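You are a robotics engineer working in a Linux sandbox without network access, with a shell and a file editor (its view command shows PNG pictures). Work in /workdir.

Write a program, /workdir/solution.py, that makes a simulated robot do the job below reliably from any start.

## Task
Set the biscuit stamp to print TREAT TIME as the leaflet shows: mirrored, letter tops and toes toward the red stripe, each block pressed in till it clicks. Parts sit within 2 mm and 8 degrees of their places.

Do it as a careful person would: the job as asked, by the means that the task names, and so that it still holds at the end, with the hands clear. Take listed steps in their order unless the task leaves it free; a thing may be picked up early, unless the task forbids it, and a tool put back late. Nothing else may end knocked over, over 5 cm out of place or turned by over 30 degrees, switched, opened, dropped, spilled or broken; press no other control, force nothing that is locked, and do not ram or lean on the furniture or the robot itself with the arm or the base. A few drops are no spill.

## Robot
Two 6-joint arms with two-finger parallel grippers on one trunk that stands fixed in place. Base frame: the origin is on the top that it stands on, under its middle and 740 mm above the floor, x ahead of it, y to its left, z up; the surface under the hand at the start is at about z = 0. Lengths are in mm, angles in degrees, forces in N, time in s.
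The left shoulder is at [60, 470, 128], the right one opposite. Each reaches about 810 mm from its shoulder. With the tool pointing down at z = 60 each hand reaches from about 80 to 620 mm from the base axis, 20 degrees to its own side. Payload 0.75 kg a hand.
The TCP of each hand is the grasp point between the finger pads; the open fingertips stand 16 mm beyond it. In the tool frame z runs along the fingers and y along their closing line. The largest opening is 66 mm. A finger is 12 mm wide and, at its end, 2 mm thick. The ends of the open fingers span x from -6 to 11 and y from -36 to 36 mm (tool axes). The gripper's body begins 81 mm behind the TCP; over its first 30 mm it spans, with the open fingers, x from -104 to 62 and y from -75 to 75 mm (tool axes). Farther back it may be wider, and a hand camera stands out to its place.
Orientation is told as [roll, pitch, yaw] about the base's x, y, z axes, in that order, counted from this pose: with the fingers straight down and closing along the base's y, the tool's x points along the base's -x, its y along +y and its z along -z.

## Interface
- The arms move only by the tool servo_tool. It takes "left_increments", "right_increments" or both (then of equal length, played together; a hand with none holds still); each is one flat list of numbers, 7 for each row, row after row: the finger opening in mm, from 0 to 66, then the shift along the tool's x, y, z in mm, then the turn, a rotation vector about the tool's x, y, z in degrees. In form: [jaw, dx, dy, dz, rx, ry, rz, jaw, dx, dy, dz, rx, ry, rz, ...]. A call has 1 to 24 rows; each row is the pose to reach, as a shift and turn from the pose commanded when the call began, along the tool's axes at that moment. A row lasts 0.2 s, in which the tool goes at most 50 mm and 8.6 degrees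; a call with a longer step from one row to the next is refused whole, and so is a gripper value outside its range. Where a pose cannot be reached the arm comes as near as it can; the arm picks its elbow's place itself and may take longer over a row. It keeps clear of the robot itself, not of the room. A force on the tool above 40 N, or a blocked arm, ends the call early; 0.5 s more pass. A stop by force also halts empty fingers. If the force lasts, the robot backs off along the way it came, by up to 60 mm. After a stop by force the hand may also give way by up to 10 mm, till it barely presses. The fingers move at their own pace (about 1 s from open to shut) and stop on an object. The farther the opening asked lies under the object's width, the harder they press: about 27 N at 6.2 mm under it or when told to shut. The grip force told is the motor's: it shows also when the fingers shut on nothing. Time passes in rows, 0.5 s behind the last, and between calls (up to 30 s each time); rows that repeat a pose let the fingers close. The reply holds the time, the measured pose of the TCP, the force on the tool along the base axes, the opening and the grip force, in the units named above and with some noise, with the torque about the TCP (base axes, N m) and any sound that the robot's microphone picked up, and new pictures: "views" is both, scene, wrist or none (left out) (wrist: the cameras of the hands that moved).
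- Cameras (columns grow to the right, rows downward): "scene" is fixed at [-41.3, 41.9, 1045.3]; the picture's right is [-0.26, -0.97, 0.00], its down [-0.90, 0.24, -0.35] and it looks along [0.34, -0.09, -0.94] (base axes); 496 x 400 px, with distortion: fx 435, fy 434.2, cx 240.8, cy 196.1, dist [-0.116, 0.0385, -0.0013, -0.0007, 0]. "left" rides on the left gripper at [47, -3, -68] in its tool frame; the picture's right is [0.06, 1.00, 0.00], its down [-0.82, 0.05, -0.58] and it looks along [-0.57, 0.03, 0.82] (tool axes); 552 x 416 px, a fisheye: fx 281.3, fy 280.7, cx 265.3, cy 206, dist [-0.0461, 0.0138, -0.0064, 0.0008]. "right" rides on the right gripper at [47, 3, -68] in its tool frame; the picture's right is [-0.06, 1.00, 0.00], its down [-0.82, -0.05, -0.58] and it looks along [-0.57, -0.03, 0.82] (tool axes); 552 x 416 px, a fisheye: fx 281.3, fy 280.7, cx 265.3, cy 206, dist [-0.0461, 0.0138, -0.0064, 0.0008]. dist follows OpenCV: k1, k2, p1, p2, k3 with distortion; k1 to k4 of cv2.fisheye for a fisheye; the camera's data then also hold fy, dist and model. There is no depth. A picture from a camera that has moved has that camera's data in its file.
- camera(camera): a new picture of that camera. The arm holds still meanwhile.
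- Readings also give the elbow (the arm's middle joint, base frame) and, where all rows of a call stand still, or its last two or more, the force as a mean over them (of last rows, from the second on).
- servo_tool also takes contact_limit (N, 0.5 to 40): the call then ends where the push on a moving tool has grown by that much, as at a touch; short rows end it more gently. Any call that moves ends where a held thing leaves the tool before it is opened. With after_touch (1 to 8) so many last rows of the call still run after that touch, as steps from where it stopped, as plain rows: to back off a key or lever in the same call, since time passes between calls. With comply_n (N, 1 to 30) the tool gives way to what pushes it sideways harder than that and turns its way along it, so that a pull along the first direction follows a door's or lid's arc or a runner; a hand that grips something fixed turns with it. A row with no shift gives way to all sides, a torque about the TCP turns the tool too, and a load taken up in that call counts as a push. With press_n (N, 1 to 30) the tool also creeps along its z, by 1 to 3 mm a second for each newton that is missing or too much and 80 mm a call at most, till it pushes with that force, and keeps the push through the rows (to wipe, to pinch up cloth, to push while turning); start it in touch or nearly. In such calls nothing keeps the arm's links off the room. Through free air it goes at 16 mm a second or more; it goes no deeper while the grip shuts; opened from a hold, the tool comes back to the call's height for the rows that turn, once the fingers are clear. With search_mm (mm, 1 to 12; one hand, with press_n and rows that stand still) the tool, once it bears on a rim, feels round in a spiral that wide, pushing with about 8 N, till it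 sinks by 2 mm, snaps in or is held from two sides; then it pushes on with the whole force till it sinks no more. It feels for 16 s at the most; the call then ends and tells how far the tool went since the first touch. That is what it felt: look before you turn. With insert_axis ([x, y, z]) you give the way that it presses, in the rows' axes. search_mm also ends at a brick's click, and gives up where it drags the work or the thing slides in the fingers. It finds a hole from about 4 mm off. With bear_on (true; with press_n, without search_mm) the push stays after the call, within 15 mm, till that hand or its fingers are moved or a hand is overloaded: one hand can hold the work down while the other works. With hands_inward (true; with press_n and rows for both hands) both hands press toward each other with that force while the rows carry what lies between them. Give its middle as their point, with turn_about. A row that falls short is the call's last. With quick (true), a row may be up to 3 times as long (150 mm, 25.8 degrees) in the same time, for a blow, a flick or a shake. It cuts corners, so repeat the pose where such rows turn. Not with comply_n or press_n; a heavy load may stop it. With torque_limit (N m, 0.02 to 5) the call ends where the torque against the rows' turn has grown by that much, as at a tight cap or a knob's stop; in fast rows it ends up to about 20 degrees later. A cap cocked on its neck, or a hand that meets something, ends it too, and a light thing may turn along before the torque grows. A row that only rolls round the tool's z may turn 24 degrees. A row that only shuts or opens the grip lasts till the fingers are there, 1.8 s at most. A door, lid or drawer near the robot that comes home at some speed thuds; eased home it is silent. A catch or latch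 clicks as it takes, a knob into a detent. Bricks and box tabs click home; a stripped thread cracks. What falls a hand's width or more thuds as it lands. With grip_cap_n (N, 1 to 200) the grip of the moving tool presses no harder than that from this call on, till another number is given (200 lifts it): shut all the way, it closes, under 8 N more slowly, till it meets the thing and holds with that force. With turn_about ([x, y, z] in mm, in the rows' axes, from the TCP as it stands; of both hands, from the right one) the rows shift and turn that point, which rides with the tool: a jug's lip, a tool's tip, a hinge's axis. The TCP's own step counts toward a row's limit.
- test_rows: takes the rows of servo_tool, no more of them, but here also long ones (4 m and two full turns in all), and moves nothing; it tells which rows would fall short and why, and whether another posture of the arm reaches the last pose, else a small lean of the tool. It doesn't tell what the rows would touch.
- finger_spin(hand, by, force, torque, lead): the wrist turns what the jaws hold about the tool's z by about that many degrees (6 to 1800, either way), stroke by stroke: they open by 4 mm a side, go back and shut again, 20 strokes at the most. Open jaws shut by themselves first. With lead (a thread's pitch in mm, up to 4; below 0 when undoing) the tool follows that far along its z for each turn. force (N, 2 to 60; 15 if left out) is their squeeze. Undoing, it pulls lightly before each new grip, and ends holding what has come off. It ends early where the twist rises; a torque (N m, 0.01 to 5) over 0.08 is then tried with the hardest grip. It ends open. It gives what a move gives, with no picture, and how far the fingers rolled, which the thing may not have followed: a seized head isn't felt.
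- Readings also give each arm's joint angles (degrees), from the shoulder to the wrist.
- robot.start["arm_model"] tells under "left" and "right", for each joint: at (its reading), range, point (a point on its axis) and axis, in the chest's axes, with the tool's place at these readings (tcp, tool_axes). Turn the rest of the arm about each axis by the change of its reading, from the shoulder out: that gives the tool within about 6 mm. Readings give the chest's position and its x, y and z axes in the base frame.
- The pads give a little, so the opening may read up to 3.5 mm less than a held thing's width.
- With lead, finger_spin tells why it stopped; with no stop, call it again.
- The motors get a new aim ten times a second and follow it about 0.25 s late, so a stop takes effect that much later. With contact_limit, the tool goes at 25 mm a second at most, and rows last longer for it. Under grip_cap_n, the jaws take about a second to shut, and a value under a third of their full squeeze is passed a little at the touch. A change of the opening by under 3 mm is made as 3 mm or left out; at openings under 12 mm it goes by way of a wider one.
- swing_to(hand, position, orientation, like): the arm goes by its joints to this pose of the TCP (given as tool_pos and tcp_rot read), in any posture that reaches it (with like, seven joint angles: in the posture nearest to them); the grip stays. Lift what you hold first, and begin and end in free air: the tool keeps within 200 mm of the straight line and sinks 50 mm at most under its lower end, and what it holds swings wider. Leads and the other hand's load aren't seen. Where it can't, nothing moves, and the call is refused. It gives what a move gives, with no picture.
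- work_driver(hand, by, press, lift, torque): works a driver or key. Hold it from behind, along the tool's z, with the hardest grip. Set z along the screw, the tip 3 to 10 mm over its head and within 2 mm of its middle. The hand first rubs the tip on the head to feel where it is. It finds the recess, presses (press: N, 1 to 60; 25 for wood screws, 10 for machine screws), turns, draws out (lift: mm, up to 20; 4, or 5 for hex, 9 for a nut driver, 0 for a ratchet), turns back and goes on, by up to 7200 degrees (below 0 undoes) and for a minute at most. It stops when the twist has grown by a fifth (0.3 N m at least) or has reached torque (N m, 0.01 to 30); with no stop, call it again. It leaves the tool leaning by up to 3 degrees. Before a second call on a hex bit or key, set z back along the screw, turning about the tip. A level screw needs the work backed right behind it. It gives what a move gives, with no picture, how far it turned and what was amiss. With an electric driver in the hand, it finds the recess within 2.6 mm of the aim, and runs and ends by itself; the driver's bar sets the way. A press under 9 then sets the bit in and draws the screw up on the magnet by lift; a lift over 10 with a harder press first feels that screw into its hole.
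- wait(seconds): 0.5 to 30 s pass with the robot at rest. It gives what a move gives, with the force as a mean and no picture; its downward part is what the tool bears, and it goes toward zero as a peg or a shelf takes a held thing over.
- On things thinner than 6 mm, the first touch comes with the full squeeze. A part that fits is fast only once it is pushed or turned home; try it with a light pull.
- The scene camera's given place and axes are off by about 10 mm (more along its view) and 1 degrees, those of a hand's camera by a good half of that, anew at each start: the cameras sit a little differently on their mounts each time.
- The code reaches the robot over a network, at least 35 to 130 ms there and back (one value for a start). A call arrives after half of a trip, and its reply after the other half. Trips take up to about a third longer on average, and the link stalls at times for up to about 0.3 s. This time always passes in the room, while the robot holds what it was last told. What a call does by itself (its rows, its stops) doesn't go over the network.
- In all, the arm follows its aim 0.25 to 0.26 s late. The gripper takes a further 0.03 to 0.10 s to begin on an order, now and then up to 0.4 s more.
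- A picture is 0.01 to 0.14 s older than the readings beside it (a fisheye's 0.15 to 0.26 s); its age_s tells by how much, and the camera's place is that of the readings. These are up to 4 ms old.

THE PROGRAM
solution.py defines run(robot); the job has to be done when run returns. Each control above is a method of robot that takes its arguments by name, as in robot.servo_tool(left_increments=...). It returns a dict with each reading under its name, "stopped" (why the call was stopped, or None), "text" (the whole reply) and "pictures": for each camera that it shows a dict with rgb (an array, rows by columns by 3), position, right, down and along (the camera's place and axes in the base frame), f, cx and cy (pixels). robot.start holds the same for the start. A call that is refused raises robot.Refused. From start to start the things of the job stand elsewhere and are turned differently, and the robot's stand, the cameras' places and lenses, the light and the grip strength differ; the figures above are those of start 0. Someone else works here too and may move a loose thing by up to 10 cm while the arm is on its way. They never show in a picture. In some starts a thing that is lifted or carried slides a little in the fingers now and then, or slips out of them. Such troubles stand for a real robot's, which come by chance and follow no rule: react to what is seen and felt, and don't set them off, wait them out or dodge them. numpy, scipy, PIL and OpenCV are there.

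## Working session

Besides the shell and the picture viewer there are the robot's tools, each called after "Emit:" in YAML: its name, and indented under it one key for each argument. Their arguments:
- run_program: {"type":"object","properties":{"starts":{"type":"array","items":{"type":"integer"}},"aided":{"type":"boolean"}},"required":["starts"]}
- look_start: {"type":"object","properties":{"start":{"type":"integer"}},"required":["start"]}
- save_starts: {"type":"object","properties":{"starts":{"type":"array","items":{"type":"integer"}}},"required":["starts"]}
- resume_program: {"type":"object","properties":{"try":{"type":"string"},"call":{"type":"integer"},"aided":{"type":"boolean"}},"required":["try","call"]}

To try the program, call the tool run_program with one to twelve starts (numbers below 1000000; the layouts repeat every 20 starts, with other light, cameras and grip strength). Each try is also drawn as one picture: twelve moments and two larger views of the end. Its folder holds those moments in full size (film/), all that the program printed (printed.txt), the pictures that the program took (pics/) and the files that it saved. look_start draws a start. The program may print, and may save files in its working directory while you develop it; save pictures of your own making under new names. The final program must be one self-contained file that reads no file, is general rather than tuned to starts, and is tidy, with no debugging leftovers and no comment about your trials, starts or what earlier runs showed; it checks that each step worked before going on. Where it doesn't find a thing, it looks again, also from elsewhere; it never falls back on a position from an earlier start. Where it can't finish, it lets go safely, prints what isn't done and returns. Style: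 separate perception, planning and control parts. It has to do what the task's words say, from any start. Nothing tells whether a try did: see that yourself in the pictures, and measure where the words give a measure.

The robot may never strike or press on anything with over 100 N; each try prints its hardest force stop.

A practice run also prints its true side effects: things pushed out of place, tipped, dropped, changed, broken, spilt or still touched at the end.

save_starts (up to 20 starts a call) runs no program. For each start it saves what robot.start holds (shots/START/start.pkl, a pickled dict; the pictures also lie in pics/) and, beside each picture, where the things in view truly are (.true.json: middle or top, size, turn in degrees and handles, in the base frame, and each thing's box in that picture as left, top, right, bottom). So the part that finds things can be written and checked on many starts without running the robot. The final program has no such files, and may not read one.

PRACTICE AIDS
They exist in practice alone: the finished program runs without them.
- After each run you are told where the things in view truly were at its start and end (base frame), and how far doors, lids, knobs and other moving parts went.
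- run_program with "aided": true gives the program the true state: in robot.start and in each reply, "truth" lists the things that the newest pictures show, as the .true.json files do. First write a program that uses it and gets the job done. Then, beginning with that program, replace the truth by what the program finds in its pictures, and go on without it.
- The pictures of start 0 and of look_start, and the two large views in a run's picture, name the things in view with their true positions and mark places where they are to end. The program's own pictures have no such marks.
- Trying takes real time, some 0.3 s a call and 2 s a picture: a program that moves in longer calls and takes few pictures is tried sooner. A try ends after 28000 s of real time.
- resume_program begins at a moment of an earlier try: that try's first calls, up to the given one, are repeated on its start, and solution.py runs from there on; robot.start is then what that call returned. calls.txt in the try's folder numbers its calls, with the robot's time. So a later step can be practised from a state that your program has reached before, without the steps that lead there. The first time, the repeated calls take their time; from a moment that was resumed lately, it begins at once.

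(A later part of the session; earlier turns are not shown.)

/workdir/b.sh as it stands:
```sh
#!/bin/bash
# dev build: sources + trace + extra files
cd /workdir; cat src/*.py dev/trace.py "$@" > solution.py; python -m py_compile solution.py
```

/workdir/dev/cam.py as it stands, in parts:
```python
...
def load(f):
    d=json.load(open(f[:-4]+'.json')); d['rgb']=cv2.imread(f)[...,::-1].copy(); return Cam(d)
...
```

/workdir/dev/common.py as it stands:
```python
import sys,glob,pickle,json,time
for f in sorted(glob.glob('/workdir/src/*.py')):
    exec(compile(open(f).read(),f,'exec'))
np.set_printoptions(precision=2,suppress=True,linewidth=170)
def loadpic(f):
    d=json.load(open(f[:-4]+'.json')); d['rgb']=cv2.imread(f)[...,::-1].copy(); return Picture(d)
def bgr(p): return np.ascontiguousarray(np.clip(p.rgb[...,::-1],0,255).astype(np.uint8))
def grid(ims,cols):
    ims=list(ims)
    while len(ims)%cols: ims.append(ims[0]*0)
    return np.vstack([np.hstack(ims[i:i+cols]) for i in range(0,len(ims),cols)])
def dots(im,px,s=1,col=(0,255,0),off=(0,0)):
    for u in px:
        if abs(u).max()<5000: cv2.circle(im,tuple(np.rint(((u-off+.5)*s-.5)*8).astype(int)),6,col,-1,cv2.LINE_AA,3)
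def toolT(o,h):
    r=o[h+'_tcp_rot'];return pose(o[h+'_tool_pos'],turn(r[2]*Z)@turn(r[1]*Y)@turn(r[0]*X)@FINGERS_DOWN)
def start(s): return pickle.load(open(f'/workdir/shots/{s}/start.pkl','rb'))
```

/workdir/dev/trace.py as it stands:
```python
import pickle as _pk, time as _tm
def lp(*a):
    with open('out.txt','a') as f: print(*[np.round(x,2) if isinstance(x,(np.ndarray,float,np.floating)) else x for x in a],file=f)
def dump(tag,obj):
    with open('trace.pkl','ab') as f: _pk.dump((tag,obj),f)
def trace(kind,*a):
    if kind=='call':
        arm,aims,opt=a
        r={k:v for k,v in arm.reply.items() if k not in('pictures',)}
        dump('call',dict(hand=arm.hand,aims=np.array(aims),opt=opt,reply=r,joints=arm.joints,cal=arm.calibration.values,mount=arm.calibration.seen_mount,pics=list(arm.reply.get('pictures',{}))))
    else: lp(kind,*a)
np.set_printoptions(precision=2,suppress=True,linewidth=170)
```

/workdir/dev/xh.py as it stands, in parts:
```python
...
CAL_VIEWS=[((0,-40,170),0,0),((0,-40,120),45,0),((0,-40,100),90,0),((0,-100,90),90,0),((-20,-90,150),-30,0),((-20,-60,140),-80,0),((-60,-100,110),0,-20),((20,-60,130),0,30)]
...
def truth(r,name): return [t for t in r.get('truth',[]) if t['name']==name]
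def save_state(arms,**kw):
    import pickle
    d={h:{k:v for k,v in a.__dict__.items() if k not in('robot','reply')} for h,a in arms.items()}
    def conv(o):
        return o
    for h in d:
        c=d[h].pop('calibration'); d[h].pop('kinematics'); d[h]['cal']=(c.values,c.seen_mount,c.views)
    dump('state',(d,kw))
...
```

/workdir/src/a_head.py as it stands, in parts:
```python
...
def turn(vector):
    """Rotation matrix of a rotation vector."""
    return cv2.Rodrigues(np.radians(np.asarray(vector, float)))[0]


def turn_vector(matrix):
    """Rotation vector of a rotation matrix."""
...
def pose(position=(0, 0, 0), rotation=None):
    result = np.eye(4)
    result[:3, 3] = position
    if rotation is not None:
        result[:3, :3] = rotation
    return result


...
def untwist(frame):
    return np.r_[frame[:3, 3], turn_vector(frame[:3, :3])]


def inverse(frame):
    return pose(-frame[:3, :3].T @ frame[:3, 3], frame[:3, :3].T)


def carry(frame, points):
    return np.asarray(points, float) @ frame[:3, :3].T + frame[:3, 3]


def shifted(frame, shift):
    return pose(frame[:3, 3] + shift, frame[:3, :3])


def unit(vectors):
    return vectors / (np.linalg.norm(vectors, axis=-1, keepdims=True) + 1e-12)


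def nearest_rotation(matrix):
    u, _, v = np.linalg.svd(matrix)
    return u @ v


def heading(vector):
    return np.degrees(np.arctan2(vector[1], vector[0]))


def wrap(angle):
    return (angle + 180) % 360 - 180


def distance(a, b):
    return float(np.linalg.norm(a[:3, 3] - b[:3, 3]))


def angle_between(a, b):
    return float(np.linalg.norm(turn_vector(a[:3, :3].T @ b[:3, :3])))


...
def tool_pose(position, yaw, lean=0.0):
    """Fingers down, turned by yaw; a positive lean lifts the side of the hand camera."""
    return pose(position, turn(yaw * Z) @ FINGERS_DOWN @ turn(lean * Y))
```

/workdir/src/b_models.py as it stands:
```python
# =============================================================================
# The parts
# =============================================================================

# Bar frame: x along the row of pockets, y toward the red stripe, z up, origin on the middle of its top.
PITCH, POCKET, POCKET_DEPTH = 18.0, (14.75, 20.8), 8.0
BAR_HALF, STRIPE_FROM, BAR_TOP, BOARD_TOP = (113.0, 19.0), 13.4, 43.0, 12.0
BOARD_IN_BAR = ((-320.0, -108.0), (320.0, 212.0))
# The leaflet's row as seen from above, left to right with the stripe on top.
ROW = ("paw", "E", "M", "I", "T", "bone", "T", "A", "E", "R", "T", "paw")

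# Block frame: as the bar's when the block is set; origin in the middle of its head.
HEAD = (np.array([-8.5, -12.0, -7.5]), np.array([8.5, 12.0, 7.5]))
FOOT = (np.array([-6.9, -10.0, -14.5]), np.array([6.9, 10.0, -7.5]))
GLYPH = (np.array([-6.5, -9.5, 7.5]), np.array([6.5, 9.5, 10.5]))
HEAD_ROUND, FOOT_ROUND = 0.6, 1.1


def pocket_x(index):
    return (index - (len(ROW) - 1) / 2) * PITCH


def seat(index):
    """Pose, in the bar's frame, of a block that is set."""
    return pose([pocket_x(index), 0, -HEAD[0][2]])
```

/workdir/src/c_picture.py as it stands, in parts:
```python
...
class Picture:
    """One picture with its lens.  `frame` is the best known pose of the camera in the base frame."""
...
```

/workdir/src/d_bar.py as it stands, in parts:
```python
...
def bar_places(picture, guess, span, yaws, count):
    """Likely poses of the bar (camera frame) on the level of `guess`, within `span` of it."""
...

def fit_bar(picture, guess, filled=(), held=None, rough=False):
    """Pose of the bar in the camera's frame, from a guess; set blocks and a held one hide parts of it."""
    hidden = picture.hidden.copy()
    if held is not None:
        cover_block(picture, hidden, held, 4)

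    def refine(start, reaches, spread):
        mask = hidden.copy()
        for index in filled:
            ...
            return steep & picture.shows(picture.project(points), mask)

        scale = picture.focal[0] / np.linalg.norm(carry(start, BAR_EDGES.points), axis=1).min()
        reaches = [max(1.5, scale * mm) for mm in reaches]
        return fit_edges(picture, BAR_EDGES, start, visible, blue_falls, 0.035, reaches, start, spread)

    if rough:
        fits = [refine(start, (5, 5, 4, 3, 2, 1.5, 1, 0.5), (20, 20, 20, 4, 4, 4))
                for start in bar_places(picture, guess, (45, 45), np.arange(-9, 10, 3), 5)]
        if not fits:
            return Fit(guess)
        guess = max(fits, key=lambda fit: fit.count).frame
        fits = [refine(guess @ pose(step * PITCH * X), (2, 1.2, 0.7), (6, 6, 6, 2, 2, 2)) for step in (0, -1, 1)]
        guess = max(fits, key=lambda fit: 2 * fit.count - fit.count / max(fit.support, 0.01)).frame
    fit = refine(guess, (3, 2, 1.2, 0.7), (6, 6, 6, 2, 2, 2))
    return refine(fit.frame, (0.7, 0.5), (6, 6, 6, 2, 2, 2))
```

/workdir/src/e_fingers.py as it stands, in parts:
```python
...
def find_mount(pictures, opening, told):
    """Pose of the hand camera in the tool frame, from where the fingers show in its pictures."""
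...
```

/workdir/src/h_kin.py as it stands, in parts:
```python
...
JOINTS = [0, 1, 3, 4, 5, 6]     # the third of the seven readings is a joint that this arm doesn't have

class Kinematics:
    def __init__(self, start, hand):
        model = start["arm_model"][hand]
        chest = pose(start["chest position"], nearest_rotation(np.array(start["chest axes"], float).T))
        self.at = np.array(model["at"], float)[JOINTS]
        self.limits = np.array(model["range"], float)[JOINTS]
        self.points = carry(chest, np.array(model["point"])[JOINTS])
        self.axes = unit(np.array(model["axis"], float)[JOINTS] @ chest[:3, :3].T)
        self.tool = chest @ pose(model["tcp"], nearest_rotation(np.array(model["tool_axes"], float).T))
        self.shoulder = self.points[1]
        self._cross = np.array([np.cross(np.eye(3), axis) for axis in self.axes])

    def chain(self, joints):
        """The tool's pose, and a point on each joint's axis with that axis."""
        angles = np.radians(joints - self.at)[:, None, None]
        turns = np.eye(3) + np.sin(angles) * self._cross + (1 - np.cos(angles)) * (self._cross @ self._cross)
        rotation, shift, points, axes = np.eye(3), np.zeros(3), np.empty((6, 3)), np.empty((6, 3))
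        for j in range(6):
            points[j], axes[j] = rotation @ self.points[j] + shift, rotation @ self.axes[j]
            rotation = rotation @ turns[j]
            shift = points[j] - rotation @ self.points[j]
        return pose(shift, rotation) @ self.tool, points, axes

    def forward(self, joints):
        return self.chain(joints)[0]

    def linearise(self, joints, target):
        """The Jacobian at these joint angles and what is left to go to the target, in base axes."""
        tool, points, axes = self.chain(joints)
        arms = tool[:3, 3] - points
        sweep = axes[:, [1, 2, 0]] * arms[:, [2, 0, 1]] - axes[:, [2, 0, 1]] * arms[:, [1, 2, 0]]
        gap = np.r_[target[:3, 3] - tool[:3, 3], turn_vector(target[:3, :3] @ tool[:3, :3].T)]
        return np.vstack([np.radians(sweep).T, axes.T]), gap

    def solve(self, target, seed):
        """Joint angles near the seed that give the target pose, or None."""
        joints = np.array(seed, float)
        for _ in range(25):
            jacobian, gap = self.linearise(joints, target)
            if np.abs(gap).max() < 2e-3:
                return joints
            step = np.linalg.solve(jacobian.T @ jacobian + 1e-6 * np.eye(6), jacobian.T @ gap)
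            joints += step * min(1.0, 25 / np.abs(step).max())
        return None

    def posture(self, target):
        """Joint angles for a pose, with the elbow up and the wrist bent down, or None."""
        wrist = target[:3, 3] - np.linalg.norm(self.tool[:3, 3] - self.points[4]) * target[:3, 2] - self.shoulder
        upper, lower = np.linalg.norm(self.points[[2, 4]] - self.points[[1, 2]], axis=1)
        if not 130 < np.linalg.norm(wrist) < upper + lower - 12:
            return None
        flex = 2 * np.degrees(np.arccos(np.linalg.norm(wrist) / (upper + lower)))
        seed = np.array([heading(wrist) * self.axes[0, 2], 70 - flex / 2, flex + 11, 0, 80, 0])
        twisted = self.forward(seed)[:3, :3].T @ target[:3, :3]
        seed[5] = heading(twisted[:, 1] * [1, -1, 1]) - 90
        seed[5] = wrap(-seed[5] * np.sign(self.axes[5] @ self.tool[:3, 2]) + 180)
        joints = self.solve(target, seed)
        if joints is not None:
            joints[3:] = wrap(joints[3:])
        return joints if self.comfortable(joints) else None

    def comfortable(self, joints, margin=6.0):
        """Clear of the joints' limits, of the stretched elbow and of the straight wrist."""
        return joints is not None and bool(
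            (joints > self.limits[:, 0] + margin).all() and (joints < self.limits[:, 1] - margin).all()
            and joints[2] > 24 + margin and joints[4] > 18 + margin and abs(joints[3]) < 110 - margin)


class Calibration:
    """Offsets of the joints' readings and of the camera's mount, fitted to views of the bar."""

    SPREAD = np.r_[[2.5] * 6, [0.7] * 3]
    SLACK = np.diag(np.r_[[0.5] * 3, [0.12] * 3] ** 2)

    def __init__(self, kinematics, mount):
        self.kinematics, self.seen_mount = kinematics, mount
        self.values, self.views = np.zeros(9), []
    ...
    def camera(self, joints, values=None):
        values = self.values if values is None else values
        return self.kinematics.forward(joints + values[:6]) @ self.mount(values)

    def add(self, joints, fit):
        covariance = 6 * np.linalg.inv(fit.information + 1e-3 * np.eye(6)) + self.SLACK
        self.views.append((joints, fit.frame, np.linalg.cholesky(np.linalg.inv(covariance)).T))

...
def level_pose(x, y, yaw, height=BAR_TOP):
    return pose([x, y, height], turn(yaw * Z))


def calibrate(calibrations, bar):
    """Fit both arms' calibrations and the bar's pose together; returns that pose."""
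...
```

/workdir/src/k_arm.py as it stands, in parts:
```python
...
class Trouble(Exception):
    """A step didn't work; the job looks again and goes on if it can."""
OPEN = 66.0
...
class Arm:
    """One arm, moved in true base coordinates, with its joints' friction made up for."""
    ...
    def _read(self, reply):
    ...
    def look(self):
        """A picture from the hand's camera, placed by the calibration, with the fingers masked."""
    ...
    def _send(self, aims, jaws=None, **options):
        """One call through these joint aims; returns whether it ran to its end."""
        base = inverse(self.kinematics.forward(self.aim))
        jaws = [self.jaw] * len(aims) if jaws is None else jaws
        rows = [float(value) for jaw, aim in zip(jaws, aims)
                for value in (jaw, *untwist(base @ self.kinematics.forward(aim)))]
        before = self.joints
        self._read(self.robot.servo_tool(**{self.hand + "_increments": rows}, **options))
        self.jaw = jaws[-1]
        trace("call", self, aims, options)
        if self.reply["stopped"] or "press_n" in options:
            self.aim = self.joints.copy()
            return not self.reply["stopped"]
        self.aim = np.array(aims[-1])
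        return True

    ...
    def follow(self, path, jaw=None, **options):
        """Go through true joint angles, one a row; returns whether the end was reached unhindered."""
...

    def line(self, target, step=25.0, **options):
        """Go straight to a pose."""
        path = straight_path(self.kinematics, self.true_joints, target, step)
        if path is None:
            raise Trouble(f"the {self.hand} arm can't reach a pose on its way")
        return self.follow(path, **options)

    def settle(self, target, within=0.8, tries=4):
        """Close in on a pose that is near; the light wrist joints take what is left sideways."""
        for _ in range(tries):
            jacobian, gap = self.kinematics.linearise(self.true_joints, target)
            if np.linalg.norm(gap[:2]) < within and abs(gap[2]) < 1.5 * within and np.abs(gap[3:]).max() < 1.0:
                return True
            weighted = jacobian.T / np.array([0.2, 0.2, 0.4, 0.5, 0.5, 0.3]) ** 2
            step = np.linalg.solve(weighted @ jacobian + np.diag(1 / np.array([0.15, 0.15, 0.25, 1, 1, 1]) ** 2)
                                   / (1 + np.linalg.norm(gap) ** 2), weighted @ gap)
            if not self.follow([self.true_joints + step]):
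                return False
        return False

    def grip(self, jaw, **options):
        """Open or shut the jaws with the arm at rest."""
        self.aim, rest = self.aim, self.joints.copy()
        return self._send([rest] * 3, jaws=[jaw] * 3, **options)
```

View /workdir/v/a.png

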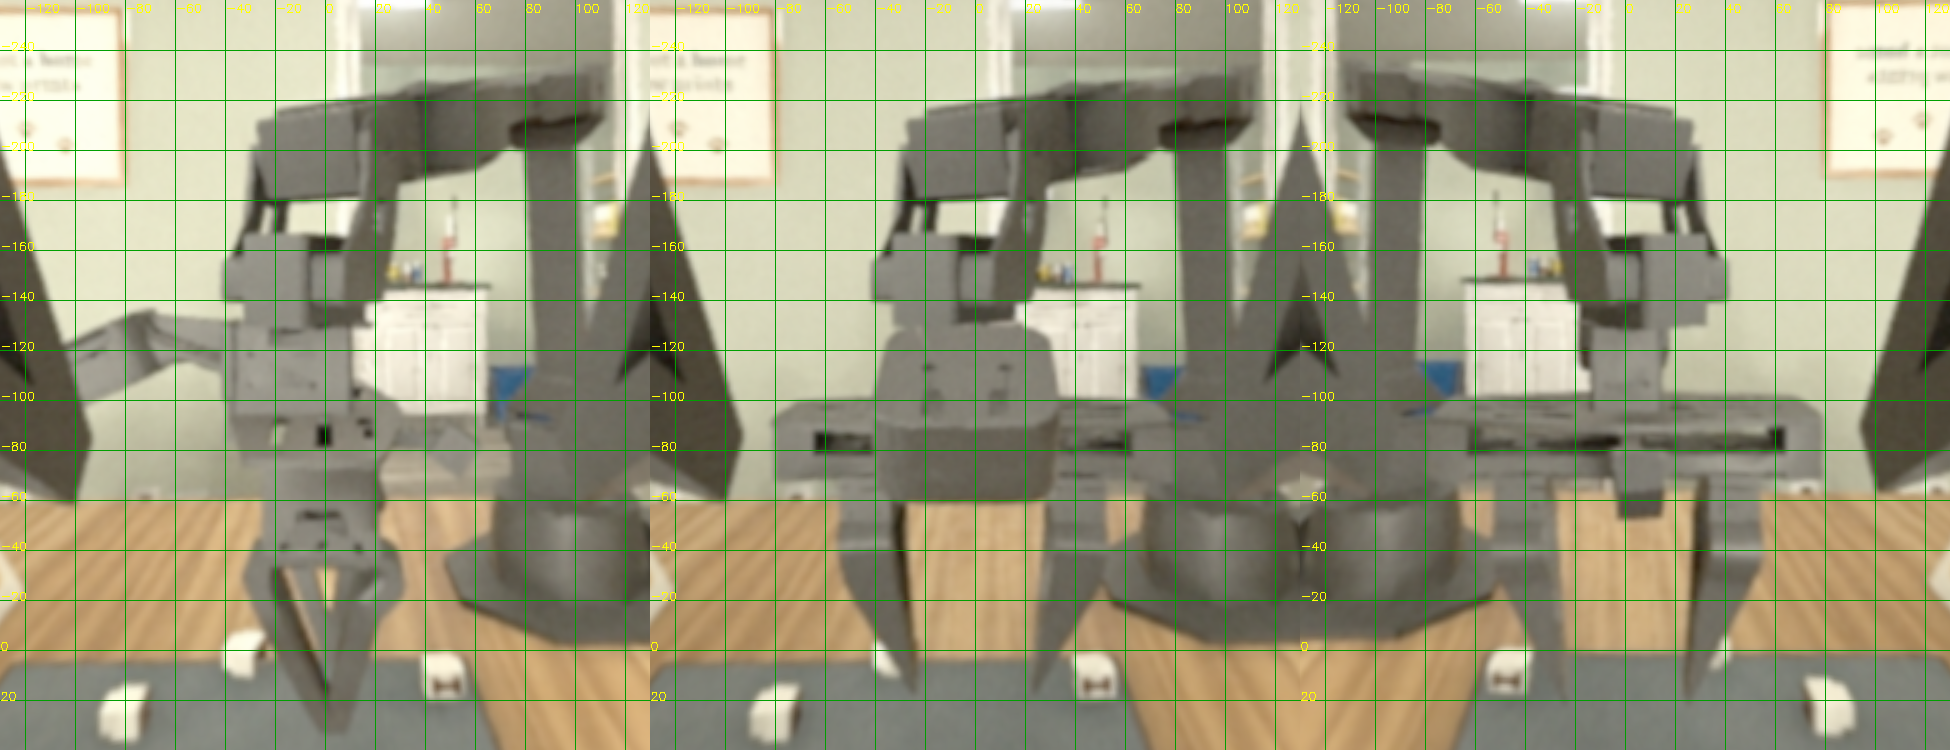

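```bash
cd /workdir && python - <<'EOF'
s=open('src/h_kin.py').read()
a=s.index('class Kinematics:');b=s.index('class Calibration:')
s=s[:a]+'''class Kinematics:
    """A waist, a shoulder, an elbow and a wrist of three joints whose axes meet.  Takes stacks of postures too."""

    def __init__(self, start, hand):
        model = start["arm_model"][hand]
        chest = pose(start["chest position"], nearest_rotation(np.array(start["chest axes"], float).T))
        self.limits = np.array(model["range"], float)[JOINTS]
        self._refer(np.array(model["at"], float)[JOINTS], carry(chest, np.array(model["point"])[JOINTS]),
                    unit(np.array(model["axis"], float)[JOINTS] @ chest[:3, :3].T),
                    chest @ pose(model["tcp"], nearest_rotation(np.array(model["tool_axes"], float).T)))
        straight = self.at * [0, 1, 1, 0, 0, 0]
        tool, points, axes = self.chain(straight)
        self._refer(straight, points, axes, tool)
        self.shoulder = self.points[1]

    def _refer(self, at, points, axes, tool):
        self.at, self.points, self.axes, self.tool = at, points, axes, tool
        self._cross = np.array([np.cross(np.eye(3), axis) for axis in axes])

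    def _turns(self, joints):
        angles = np.radians(joints - self.at)[..., None, None]
        return np.eye(3) + np.sin(angles) * self._cross + (1 - np.cos(angles)) * (self._cross @ self._cross)

    def chain(self, joints):
        """The tool's pose, and a point on each joint's axis with that axis."""
        turns, rotation, shift, points, axes = self._turns(joints), np.eye(3), np.zeros(joints.shape[:-1] + (3,)), [], []
        for j in range(6):
            points.append(rotation @ self.points[j] + shift)
            rotation = rotation @ turns[..., j, :, :]
            axes.append(rotation @ self.axes[j])
            shift = points[j] - rotation @ self.points[j]
        return pose(shift, rotation) @ self.tool, np.stack(points, -2), np.stack(axes, -2)

    def forward(self, joints):
        return self.chain(np.asarray(joints, float))[0]

    def linearise(self, joints, target):
        """The Jacobian at these joint angles and what is left to go to the target, in base axes."""
        tool, points, axes = self.chain(joints)
        gap = np.r_[target[:3, 3] - tool[:3, 3], turn_vector(target[:3, :3] @ tool[:3, :3].T)]
        return np.vstack([np.radians(np.cross(axes, tool[:3, 3] - points)).T, axes.T]), gap

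    def posture(self, target):
        """Joint angles for a pose, with the elbow up and the wrist bent down; NaN where it is out of reach."""
        def rise(vector):
            return np.arctan2(vector[..., 2], np.hypot(vector[..., 0], vector[..., 1]))

        upper, lower, span = self.points[2] - self.shoulder, self.points[4] - self.points[2], self.points[4] - self.shoulder
        a, b = np.linalg.norm(upper), np.linalg.norm(lower)
        wrist = target[..., :3, :] @ np.r_[carry(inverse(self.tool), self.points[4]), 1] - self.shoulder
        c = np.linalg.norm(wrist, axis=-1)
        c = np.where((c > abs(a - b) + 1) & (c < a + b), c, np.nan)
        at_shoulder, at_elbow = np.arccos((a * a + c * c - b * b) / (2 * a * c)), np.arccos((a * a + b * b - c * c) / (2 * a * b))
        lift = np.arctan2(upper[2], upper @ unit(span * [1, 1, 0]))
        down = np.sign(self.axes[1:3] @ np.cross(Z, span))
        joints = np.zeros(c.shape + (6,)) + self.at
        joints[..., 0] = wrap((heading(wrist) - heading(span)) * self.axes[0, 2])
        joints[..., 1] += down[0] * np.degrees(lift - rise(wrist) - at_shoulder)
        joints[..., 2] += down[1] * np.degrees(np.arccos(-upper @ lower / (a * b)) - at_elbow)
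        turns = self._turns(joints)
        forearm = turns[..., 0, :, :] @ turns[..., 1, :, :] @ turns[..., 2, :, :]
        basis = nearest_rotation(np.c_[self.axes[3], self.axes[4], np.cross(self.axes[3], self.axes[4])])
        m = basis.T @ np.swapaxes(forearm, -1, -2) @ target[..., :3, :3] @ self.tool[:3, :3].T @ basis
        joints[..., 3] = np.degrees(np.arctan2(m[..., 1, 0], -m[..., 2, 0]))
        joints[..., 4] = np.degrees(np.arccos(np.clip(m[..., 0, 0], -1, 1)))
        joints[..., 5] = np.degrees(np.arctan2(m[..., 0, 1], m[..., 0, 2])) * np.sign(self.axes[5] @ self.axes[3])
        return joints

    def room(self, joints):
        """Degrees left to the nearest joint limit, to the stretched elbow or to the straight wrist."""
        low = np.maximum(self.limits[:, 0], [-180, -180, 26, -115, 20, -180])
        high = np.minimum(self.limits[:, 1], [180, 180, 180, 115, 180, 180])
        return np.nan_to_num(np.minimum(joints - low, high - joints).min(-1), nan=-90.0)


'''+s[b:]
open('src/h_kin.py','w').write(s)
s=open('src/a_head.py').read()
s=s.replace('''    result = np.eye(4)
    result[:3, 3] = position
    if rotation is not None:
        result[:3, :3] = rotation
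    return result
''','''    """A 4 x 4 pose, or a stack of them."""
    position, rotation = np.asarray(position, float), np.eye(3) if rotation is None else rotation
    result = np.zeros(np.broadcast_shapes(position.shape[:-1], rotation.shape[:-2]) + (4, 4))
    result[..., :3, :3], result[..., :3, 3], result[..., 3, 3] = rotation, position, 1.0
    return result
''')
s=s.replace('''    return np.asarray(points, float) @ frame[:3, :3].T + frame[:3, 3]
''','''    """Points moved by a pose, or by each of a stack of poses."""
    if frame.ndim == 2:
        return np.asarray(points, float) @ frame[:3, :3].T + frame[:3, 3]
    return points @ np.swapaxes(frame[:, :3, :3], 1, 2) + frame[:, None, :3, 3]
''')
s=s.replace("return pose(frame[:3, 3] + shift, frame[:3, :3])","return pose(frame[..., :3, 3] + shift, frame[..., :3, :3])")
s=s.replace("return np.degrees(np.arctan2(vector[1], vector[0]))","return np.degrees(np.arctan2(vector[..., 1], vector[..., 0]))")
open('src/a_head.py','w').write(s)
EOF
cat > dev/t17.py <<'EOF'
exec(open('/workdir/dev/common.py').read())
rng=np.random.default_rng(0)
for s in (0,3,7):
  for h in('left','right'):
    st=start(s);k=Kinematics(st,h)
    q=np.array(st[h+'_joint angles'])[JOINTS];print(untwist(inverse(k.forward(q))@toolT(st,h)),k.posture(toolT(st,h))-q)
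    Q=rng.uniform([-60,-30,30,-100,20,-170],[100,60,150,100,120,170],(2000,6));T=k.forward(Q);ok=np.einsum('ij,ij->i',(k.chain(Q)[1][:,4]-k.shoulder)[:,:2],(np.cross(k.chain(Q)[2][:,1],Z))[:,:2])>50
    t=time.time();Q2=k.posture(T);print(time.time()-t,np.nanmax(np.abs(wrap(Q2-Q))[ok],0),ok.mean())
t=time.time()
for i in range(100):k.posture(T[0])
print((time.time()-t)*10,'ms')
for s in range(20):
    st=start(s);p=Picture(st['pictures']['scene']);tb=[t for t in json.load(open(f'shots/{s}/pics/000_scene.true.json'))['things'] if t['name']=='stamp bar'][0]
    t=time.time();pl=bar_places(p,inverse(p.frame)@level_pose(260,0,0),(200,200),np.arange(-180,180,4),3)
    print(s,[(np.round((p.frame@f)[:2,3]-tb['centre'][:2]),round(heading((p.frame@f)[:3,0]))) for f in pl],round(time.time()-t,1))
EOF
python dev/t17.py
```

```text
[-0.23  0.09 -0.08  0.09  0.01 -0.03] [-0.06 -0.02  0.01  0.06 -0.05 -0.02]
0.0033080577850341797 [0.09 0.07 0.13 0.13 0.07 0.09] 0.9855
[ 0.5   0.12 -0.18  0.01  0.04 -0.03] [ 0.05 -0.   -0.03  0.03  0.07  0.03]
0.0028438568115234375 [0.09 0.05 0.1  0.09 0.04 0.07] 0.981
[0.36 0.03 0.16 0.04 0.   0.07] [ 0.02 -0.07  0.13  0.02 -0.09 -0.05]
0.0030722618103027344 [0.06 0.03 0.07 0.11 0.03 0.06] 0.978
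[-0.09  0.08  0.23 -0.    0.06  0.07] [-0.02  0.04 -0.02  0.05  0.01  0.06]
0.003271341323852539 [0.06 0.05 0.1  0.06 0.05 0.07] 0.9805
[-0.08  0.16 -0.02 -0.    0.07 -0.02] [-0.04  0.02 -0.03  0.05  0.06 -0.01]
0.008197546005249023 [0.07 0.04 0.08 0.09 0.04 0.05] 0.979
[-0.25  0.   -0.11  0.04 -0.03 -0.02] [-0.    0.04 -0.08 -0.05  0.05 -0.02]
0.0024421215057373047 [0.08 0.03 0.08 0.16 0.04 0.1 ] 0.978
0.16353130340576172 ms
0 [(array([14., 10.]), -92), (array([13.,  9.]), -88), (array([ 13., -10.]), -92)] 2.8
1 [(array([31.,  3.]), -88), (array([ 31., -15.]), -88), (array([30., 21.]), -88)] 2.9
2 [(array([-23.,  19.]), -88), (array([-22.,   1.]), -88), (array([-23.,  37.]), -88)] 3.0
3 [(array([11., -4.]), -88), (array([11., -4.]), -92), (array([10., 14.]), -88)] 2.8
4 [(array([ 6., -9.]), -92), (array([ 6., -9.]), -88), (array([7., 9.]), -92)] 2.9
5 [(array([-4., -8.]), -92), (array([-4., -7.]), -88), (array([ -4., -26.]), -92)] 2.9
6 [(array([-13.,  -2.]), -88), (array([-12.,  -1.]), -92), (array([-12., -21.]), -88)] 2.7
7 [(array([2., 2.]), -92), (array([2., 2.]), -88), (array([  1., -16.]), -92)] 2.6
8 [(array([ 8., 28.]), -92), (array([ 7., 28.]), -88), (array([ 8., 10.]), -92)] 2.5
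9 [(array([-17.,   2.]), -88), (array([-18.,  20.]), -88), (array([-17., -16.]), -88)] 2.5
10 [(array([ 18., -10.]), -92), (array([ 18., -11.]), -88), (array([19.,  8.]), -92)] 2.6
11 [(array([12., 15.]), -88), (array([13., -5.]), -88), (array([12., 14.]), -92)] 2.4
12 [(array([0., 8.]), -88), (array([1., 8.]), -92), (array([  1., -11.]), -88)] 2.5
13 [(array([8., 5.]), -92), (array([8., 5.]), -88), (array([ 9., 24.]), -92)] 2.6
14 [(array([-11.,  14.]), -92), (array([-12.,  -6.]), -92), (array([-11.,  32.]), -92)] 2.4
15 [(array([3., 9.]), -92), (array([4., 8.]), -88), (array([ 4., 27.]), -92)] 2.5
16 [(array([-1., -1.]), -92), (array([-1., -2.]), -88), (array([-1., 16.]), -88)] 2.6
17 [(array([ 19., -11.]), -88), (array([ 19., -10.]), -92), (array([ 18., -29.]), -88)] 2.5
18 [(array([  1., -12.]), -92), (array([  2., -13.]), -88), (array([  2., -30.]), -92)] 2.4
19 [(array([-38.,  29.]), -88), (array([-38.,  29.]), -92), (array([-39.,  10.]), -92)] 2.5
```

```bash
cd /workdir && cat > src/i_paths.py <<'EOF'
# =============================================================================
# Planning
# =============================================================================

# Sections through a finger (z, x from, x to, y from, y to; y counted from its pad) and boxes of the hand's body.
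FINGER_SECTIONS = ((16, -1.6, 8.7, 0, 2), (6, -5.5, 11, 0, 6), (-7, -11, 14, 1, 12), (-21, -19, 19, 2, 20),
                   (-34, -27, 26, 3, 29), (-50, -25, 23, 4, 30), (-68, -25, 23, 4, 30))
HAND_BOXES = (((-38, -75, -100), (28, 75, -76)), ((30, -12, -92), (62, 12, -76)), ((40, -10, -76), (54, 10, -66)),
              ((-104, -26, -135), (-55, 26, -81)), ((-42, -42, -228), (42, 42, -128)))
BODY_MARGIN, FOREARM_RADIUS = 3.0, 40.0


def lattice(low, high, spacing):
    """Points on the surface of a box."""
    axes = [np.linspace(a, b, int(np.ceil((b - a) / spacing)) + 1) for a, b in zip(low, high)]
    points = np.array(list(itertools.product(*axes)))
    return points[(np.isclose(points, low) | np.isclose(points, high)).any(1)]


FINGER_POINTS = np.vstack([lattice((x0, y0, z), (x1, y1, z), 15) for z, x0, x1, y0, y1 in FINGER_SECTIONS])
BODY_POINTS = np.vstack([lattice(low, high, 22 if high[2] > -90 else 45) for low, high in HAND_BOXES])


class World:
    """What is known of the room: the bar, the board, the loose blocks and the pockets that are filled."""

    def __init__(self, shoulders):
        self.bar = self.board = None
        self.blocks, self.filled = [], set()
        self.fixed = [(pose(), (-24, -24, 0), (24, 24, 1200)), (pose(), (-50, -50, 0), (50, 50, 75))]
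        for shoulder in shoulders:
            foot = pose(shoulder * [1, 1, 0])
            self.fixed += [(foot, (-200, -100, 0), (100, 100, 25)), (foot, (-65, -65, 0), (65, 65, 170))]

    def boxes(self, ignore=None):
        """Obstacles as (frame, low corner, high corner)."""
        boxes = self.fixed + [(pose(), (-2000, -2000, -200), (2000, 2000, 0))]
        if self.board is not None:
            boxes += [(self.board, *box) for box in (BOARD, CRADLE, BEHIND_BOARD)]
            boxes += [(self.board @ LEAFLET_FACE, (-600, 0, 0), (600, 200, 310)), (self.bar, *BAR)]
            boxes += [(self.bar @ seat(index), *BLOCK) for index in self.filled]
        for block in self.blocks:
            if block is not ignore:
                boxes.append((block.frame, *(BLOCK if block.sure else ((-20, -20, -12), (20, 20, 18)))))
        return boxes

    def distances(self, points, ignore=None):
        """From each point to the nearest obstacle; below 0 inside one."""
        frames, low, high = (np.array(part, np.float32) for part in zip(*self.boxes(ignore)))
        rotations = frames[:, :3, :3]
        middles = np.einsum("ki,kij->kj", frames[:, :3, 3], rotations) + (low + high) / 2
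        local = rotations.transpose(2, 0, 1).reshape(-1, 3) @ points.reshape(-1, 3).T.astype(np.float32)
        beyond = np.abs(local.reshape(3, len(frames), -1) - middles.T[..., None]) - (high - low).T[..., None] / 2
        gaps = np.sqrt((np.maximum(beyond, 0) ** 2).sum(0)) + np.minimum(beyond.max(0), 0)
        return gaps.min(0).reshape(points.shape[:-1])

    def clearance(self, kinematics, joints, opening, ignore=None, load=None):
        """How far the hand, its load (a pose in the tool frame) and the forearm stay from everything."""
        tools, pivots, _ = kinematics.chain(np.atleast_2d(joints))
        finger = FINGER_POINTS + opening / 2 * Y
        near = np.vstack([finger, finger * [1, -1, 1]] + ([] if load is None else [carry(load, lattice(*BLOCK, 13))]))
        shares = np.linspace(0, 1, 9)[:, None]
        forearm = pivots[:, 2:3] * shares + pivots[:, 4:5] * (1 - shares)
        points = np.concatenate([carry(tools, np.vstack([near, BODY_POINTS])), forearm], 1)
        margins = np.r_[[0] * len(near), [BODY_MARGIN] * len(BODY_POINTS), [FOREARM_RADIUS] * len(shares)]
        return (self.distances(points, ignore) - margins).min(1)

    def levels(self, position):
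        """Heights that a block at this place may rest on, the likeliest first."""
        inside = np.min(np.r_[carry(inverse(self.board), position) - BOARD[0],
                              BOARD[1] - carry(inverse(self.board), position)][[0, 1, 3, 4]])
        return [BOARD_TOP] if inside > 25 else [0.0] if inside < -25 else [BOARD_TOP, 0.0][::1 if inside > 0 else -1]


def sweep(kinematics, postures, step):
    """Joint angles from posture to posture, at most `step` mm and 7 degrees of the tool apart."""
    path = [postures[0]]
    for goal in postures[1:]:
        tools = kinematics.forward(np.linspace(path[-1], goal, 9))
        pace = max(max(distance(a, b) / step, angle_between(a, b) / 7.0) for a, b in zip(tools, tools[1:]))
        if pace > 1e-3:
            path += list(np.linspace(path[-1], goal, int(np.ceil(8 * pace)) + 1)[1:])
    return np.array(path if len(path) > 1 else 2 * path)


def route(world, kinematics, start, goal, opening, load=None):
    """The lowest way between two postures that keeps clear of everything, or None."""
    def detours(joints):
        tool = kinematics.forward(joints)
        inward = unit((kinematics.shoulder - tool[:3, 3]) * [1, 1, 0])
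        options = [(0, joints)]
        for up, back in ((25, 0), (25, 20), (55, 0), (55, 45), (100, 0), (50, 120), (110, 110), (110, 220)):
            posture = kinematics.posture(shifted(tool, up * Z + back * inward))
            posture[5] = joints[5] + wrap(posture[5] - joints[5])
            if kinematics.room(posture) > 0:
                options.append((up + 0.5 * back, posture))
        return options

    for (_, first), (_, last) in sorted(itertools.product(detours(start), detours(goal)),
                                        key=lambda pair: pair[0][0] + pair[1][0]):
        path = sweep(kinematics, [start, first, last, goal], 20.0)
        gaps = world.clearance(kinematics, path, opening, load=load)
        rows = np.arange(len(path))
        needed = np.minimum(18.0, np.minimum(gaps[0] + 2.0 * rows, gaps[-1] + 2.0 * rows[::-1]) - 2.0)
        if (gaps >= needed).all():
            return sweep(kinematics, [start, first, last, goal], 38.0)[1:]
    return None


LOOK_AT = np.array([10.0, 0.0, 72.0])     # a place in the tool frame that the hand camera sees well


def viewpoints(world, arms, position, farther=0.0):
    """(arm, posture) from which a hand camera sees a place from near, the best first."""
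    options = []
    for arm in arms:
        for lean, cost in ((-15, 0), (0, 15), (15, 40), (30, 70)):
            tools = np.array([tool_pose(position, yaw, lean) for yaw in range(-180, 180, 20)]) @ pose(-LOOK_AT - farther * Z)
            postures = arm.kinematics.posture(tools)
            room = arm.kinematics.room(postures)
            costs = cost + 0.25 * np.abs(postures - arm.true_joints).max(1) + 2 * np.maximum(0, 20 - room) \
                + 0.3 * np.linalg.norm(position - arm.kinematics.shoulder)
            options += [(costs[i], arm, postures[i], tools[i]) for i in np.flatnonzero(room > 3)]
    for _, arm, posture, tool in sorted(options, key=lambda option: option[0]):
        sight = np.linspace(position, carry(tool, arm.calibration.seen_mount[:3, 3]), 12)[3:]
        if world.clearance(arm.kinematics, posture, OPEN)[0] > 12 and world.distances(sight).min() > 3:
            yield arm, posture


EOF
python - <<'EOF'
s=open('src/b_models.py').read()
s=s.replace('''BOARD_IN_BAR = ((-320.0, -108.0), (320.0, 212.0))
''','''BAR = ((-116, -22, -31), (116, 22, 0))
# The board, the cradle on it and the room that the leaflets stand in, in the frame of the bar in its cradle.
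BOARD, CRADLE = ((-320, -108, -60), (320, 212, -31)), ((-131, -31, -31), (131, 31, -22))
LEAFLET_FACE, BEHIND_BOARD = pose([0, 220, -BAR_TOP], turn(-25 * X)), ((-600, 295, -60), (600, 600, 230))
''')
s=s.replace('''HEAD_ROUND, FOOT_ROUND =''','''BLOCK = (np.array([-8.5, -12.0, -14.5]), np.array([8.5, 12.0, 10.5]))
HEAD_ROUND, FOOT_ROUND =''')
s=s.replace('''def pocket_x''','''class Block:
    """A loose block.  Unless it is `sure`, only its place is known; once its glyph is read, y points to that one's top."""

    def __init__(self, frame, sure=False):
        self.frame, self.sure, self.glyph, self.failures = frame, sure, None, 0

    @property
    def position(self):
        return self.frame[:3, 3]


def pocket_x''')
open('src/b_models.py','w').write(s)
s=open('src/k_arm.py').read()
a=s.index('    def line(');b=s.index('    def settle(')
s=s[:a]+'''    def line(self, target, step=12.0, **options):
        """Go straight to a pose that is near."""
        here, goal = self.true_joints, self.kinematics.posture(target)
        goal[5] = here[5] + wrap(goal[5] - here[5])
        if self.kinematics.room(goal) < -3:
            raise Trouble(f"the {self.hand} arm can't reach a pose on its way")
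        goal += np.linalg.solve(*self.kinematics.linearise(goal, target))
        return self.follow(sweep(self.kinematics, [here, goal], step)[1:], **options)

'''+s[b:]
s=s.replace('''        self.aim, rest = self.aim, self.joints.copy()
        return self._send([rest] * 3, jaws=[jaw] * 3, **options)''','''        return self._send([self.joints] * 3, jaws=[jaw] * 3, **options)''')
s=s.replace("        before = self.joints\n        self._read(self.robot","        self._read(self.robot")
open('src/k_arm.py','w').write(s)
s=open('src/d_bar.py').read()
s=s.replace("bar_places(picture, guess, (45, 45), np.arange(-9, 10, 3), 5)","bar_places(picture, guess, (rough, rough), np.arange(-9, 10, 3), 5)").replace("rough=False","rough=0")
open('src/d_bar.py','w').write(s)
EOF
cat > dev/e8.py <<'EOF'
def run(robot):
    dump('start',{k:v for k,v in robot.start.items() if k!='pictures'})
    arms={h:Arm(robot,h) for h in('left','right')}
    W=World([a.kinematics.shoulder for a in arms.values()])
    def go(a,q):
        p=route(W,a.kinematics,a.true_joints,q,66)
        if p is None: lp('no route',q); return False
        ok=a.follow(p); lp('go',a.hand,len(p),ok,np.abs(a.true_joints-q).max()); return True
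    def park(a): go(a,a.kinematics.posture(tool_pose([230,450*a.side,250],-20*a.side)))
    for a in arms.values(): park(a)
    r=robot.camera(camera='scene'); sp=Picture(r['pictures']['scene'])
    blocks=truth(r,'type block'); dump('truth',r['truth'])
    bar=sp.frame@bar_places(sp,inverse(sp.frame)@level_pose(260,0,0),(200,200),np.arange(-180,180,4),1)[0]
    W.bar=W.board=bar
    for h,arm in arms.items():
        sg=-arm.side; pics=[]
        for d,yaw,lean in CAL_VIEWS:
            q=arm.kinematics.posture(tool_pose(bar[:3,3]*[1,1,0]+np.array(d)*[1,sg,1],yaw*sg,lean))
            if arm.kinematics.room(q)<3 or W.clearance(arm.kinematics,q,66)[0]<15: lp('skip',d,q); continue
            go(arm,q); p=arm.look(); pics.append(p)
            if len(pics)==1:
                arm.calibration.seen_mount=find_mount(pics,arm.opening,arm.mounts[0]); p=arm.look()
            f=fit_bar(p,inverse(p.frame)@bar,rough=70 if len(arm.calibration.views)<1 else 25)
            lp(h,'view',untwist(inverse(bar)@p.frame@f.frame),f.support,f.count)
            if f.support>0.7:
                arm.calibration.add(p.joints,f)
                bar=calibrate([a.calibration for a in arms.values()],bar); W.bar=W.board=bar
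        arm.calibration.seen_mount=find_mount(pics,arm.opening,arm.mounts[0])
        bar=calibrate([a.calibration for a in arms.values()],bar)
        lp(h,'cal',arm.calibration.values,'bar',bar[:3,3],heading(bar[:3,0]))
        park(arm)
    W.bar=W.board=bar
    save_state(arms,bar=bar)
    for h,arm in arms.items():
        for by,bx in((90,-100),(90,60),(270,60),(270,-100)):
            for v in viewpoints(W,[arm],carry(bar,[-by*arm.side,bx+40,-20]),140):
                go(*v); arm.look(); dump('survey',(h,arm.joints)); break
            else: lp('no survey',by,bx)
        for b in blocks:
            if b['centre'][1]*arm.side>=0:
                for v in viewpoints(W,[arm],np.array(b['centre'])):
                    go(*v); arm.look(); dump('inspect',(h,arm.joints,b)); break
                else: lp('no view',b['centre'])
        park(arm)
EOF
./b.sh dev/xh.py dev/e8.py
```

```text
(no output)
```

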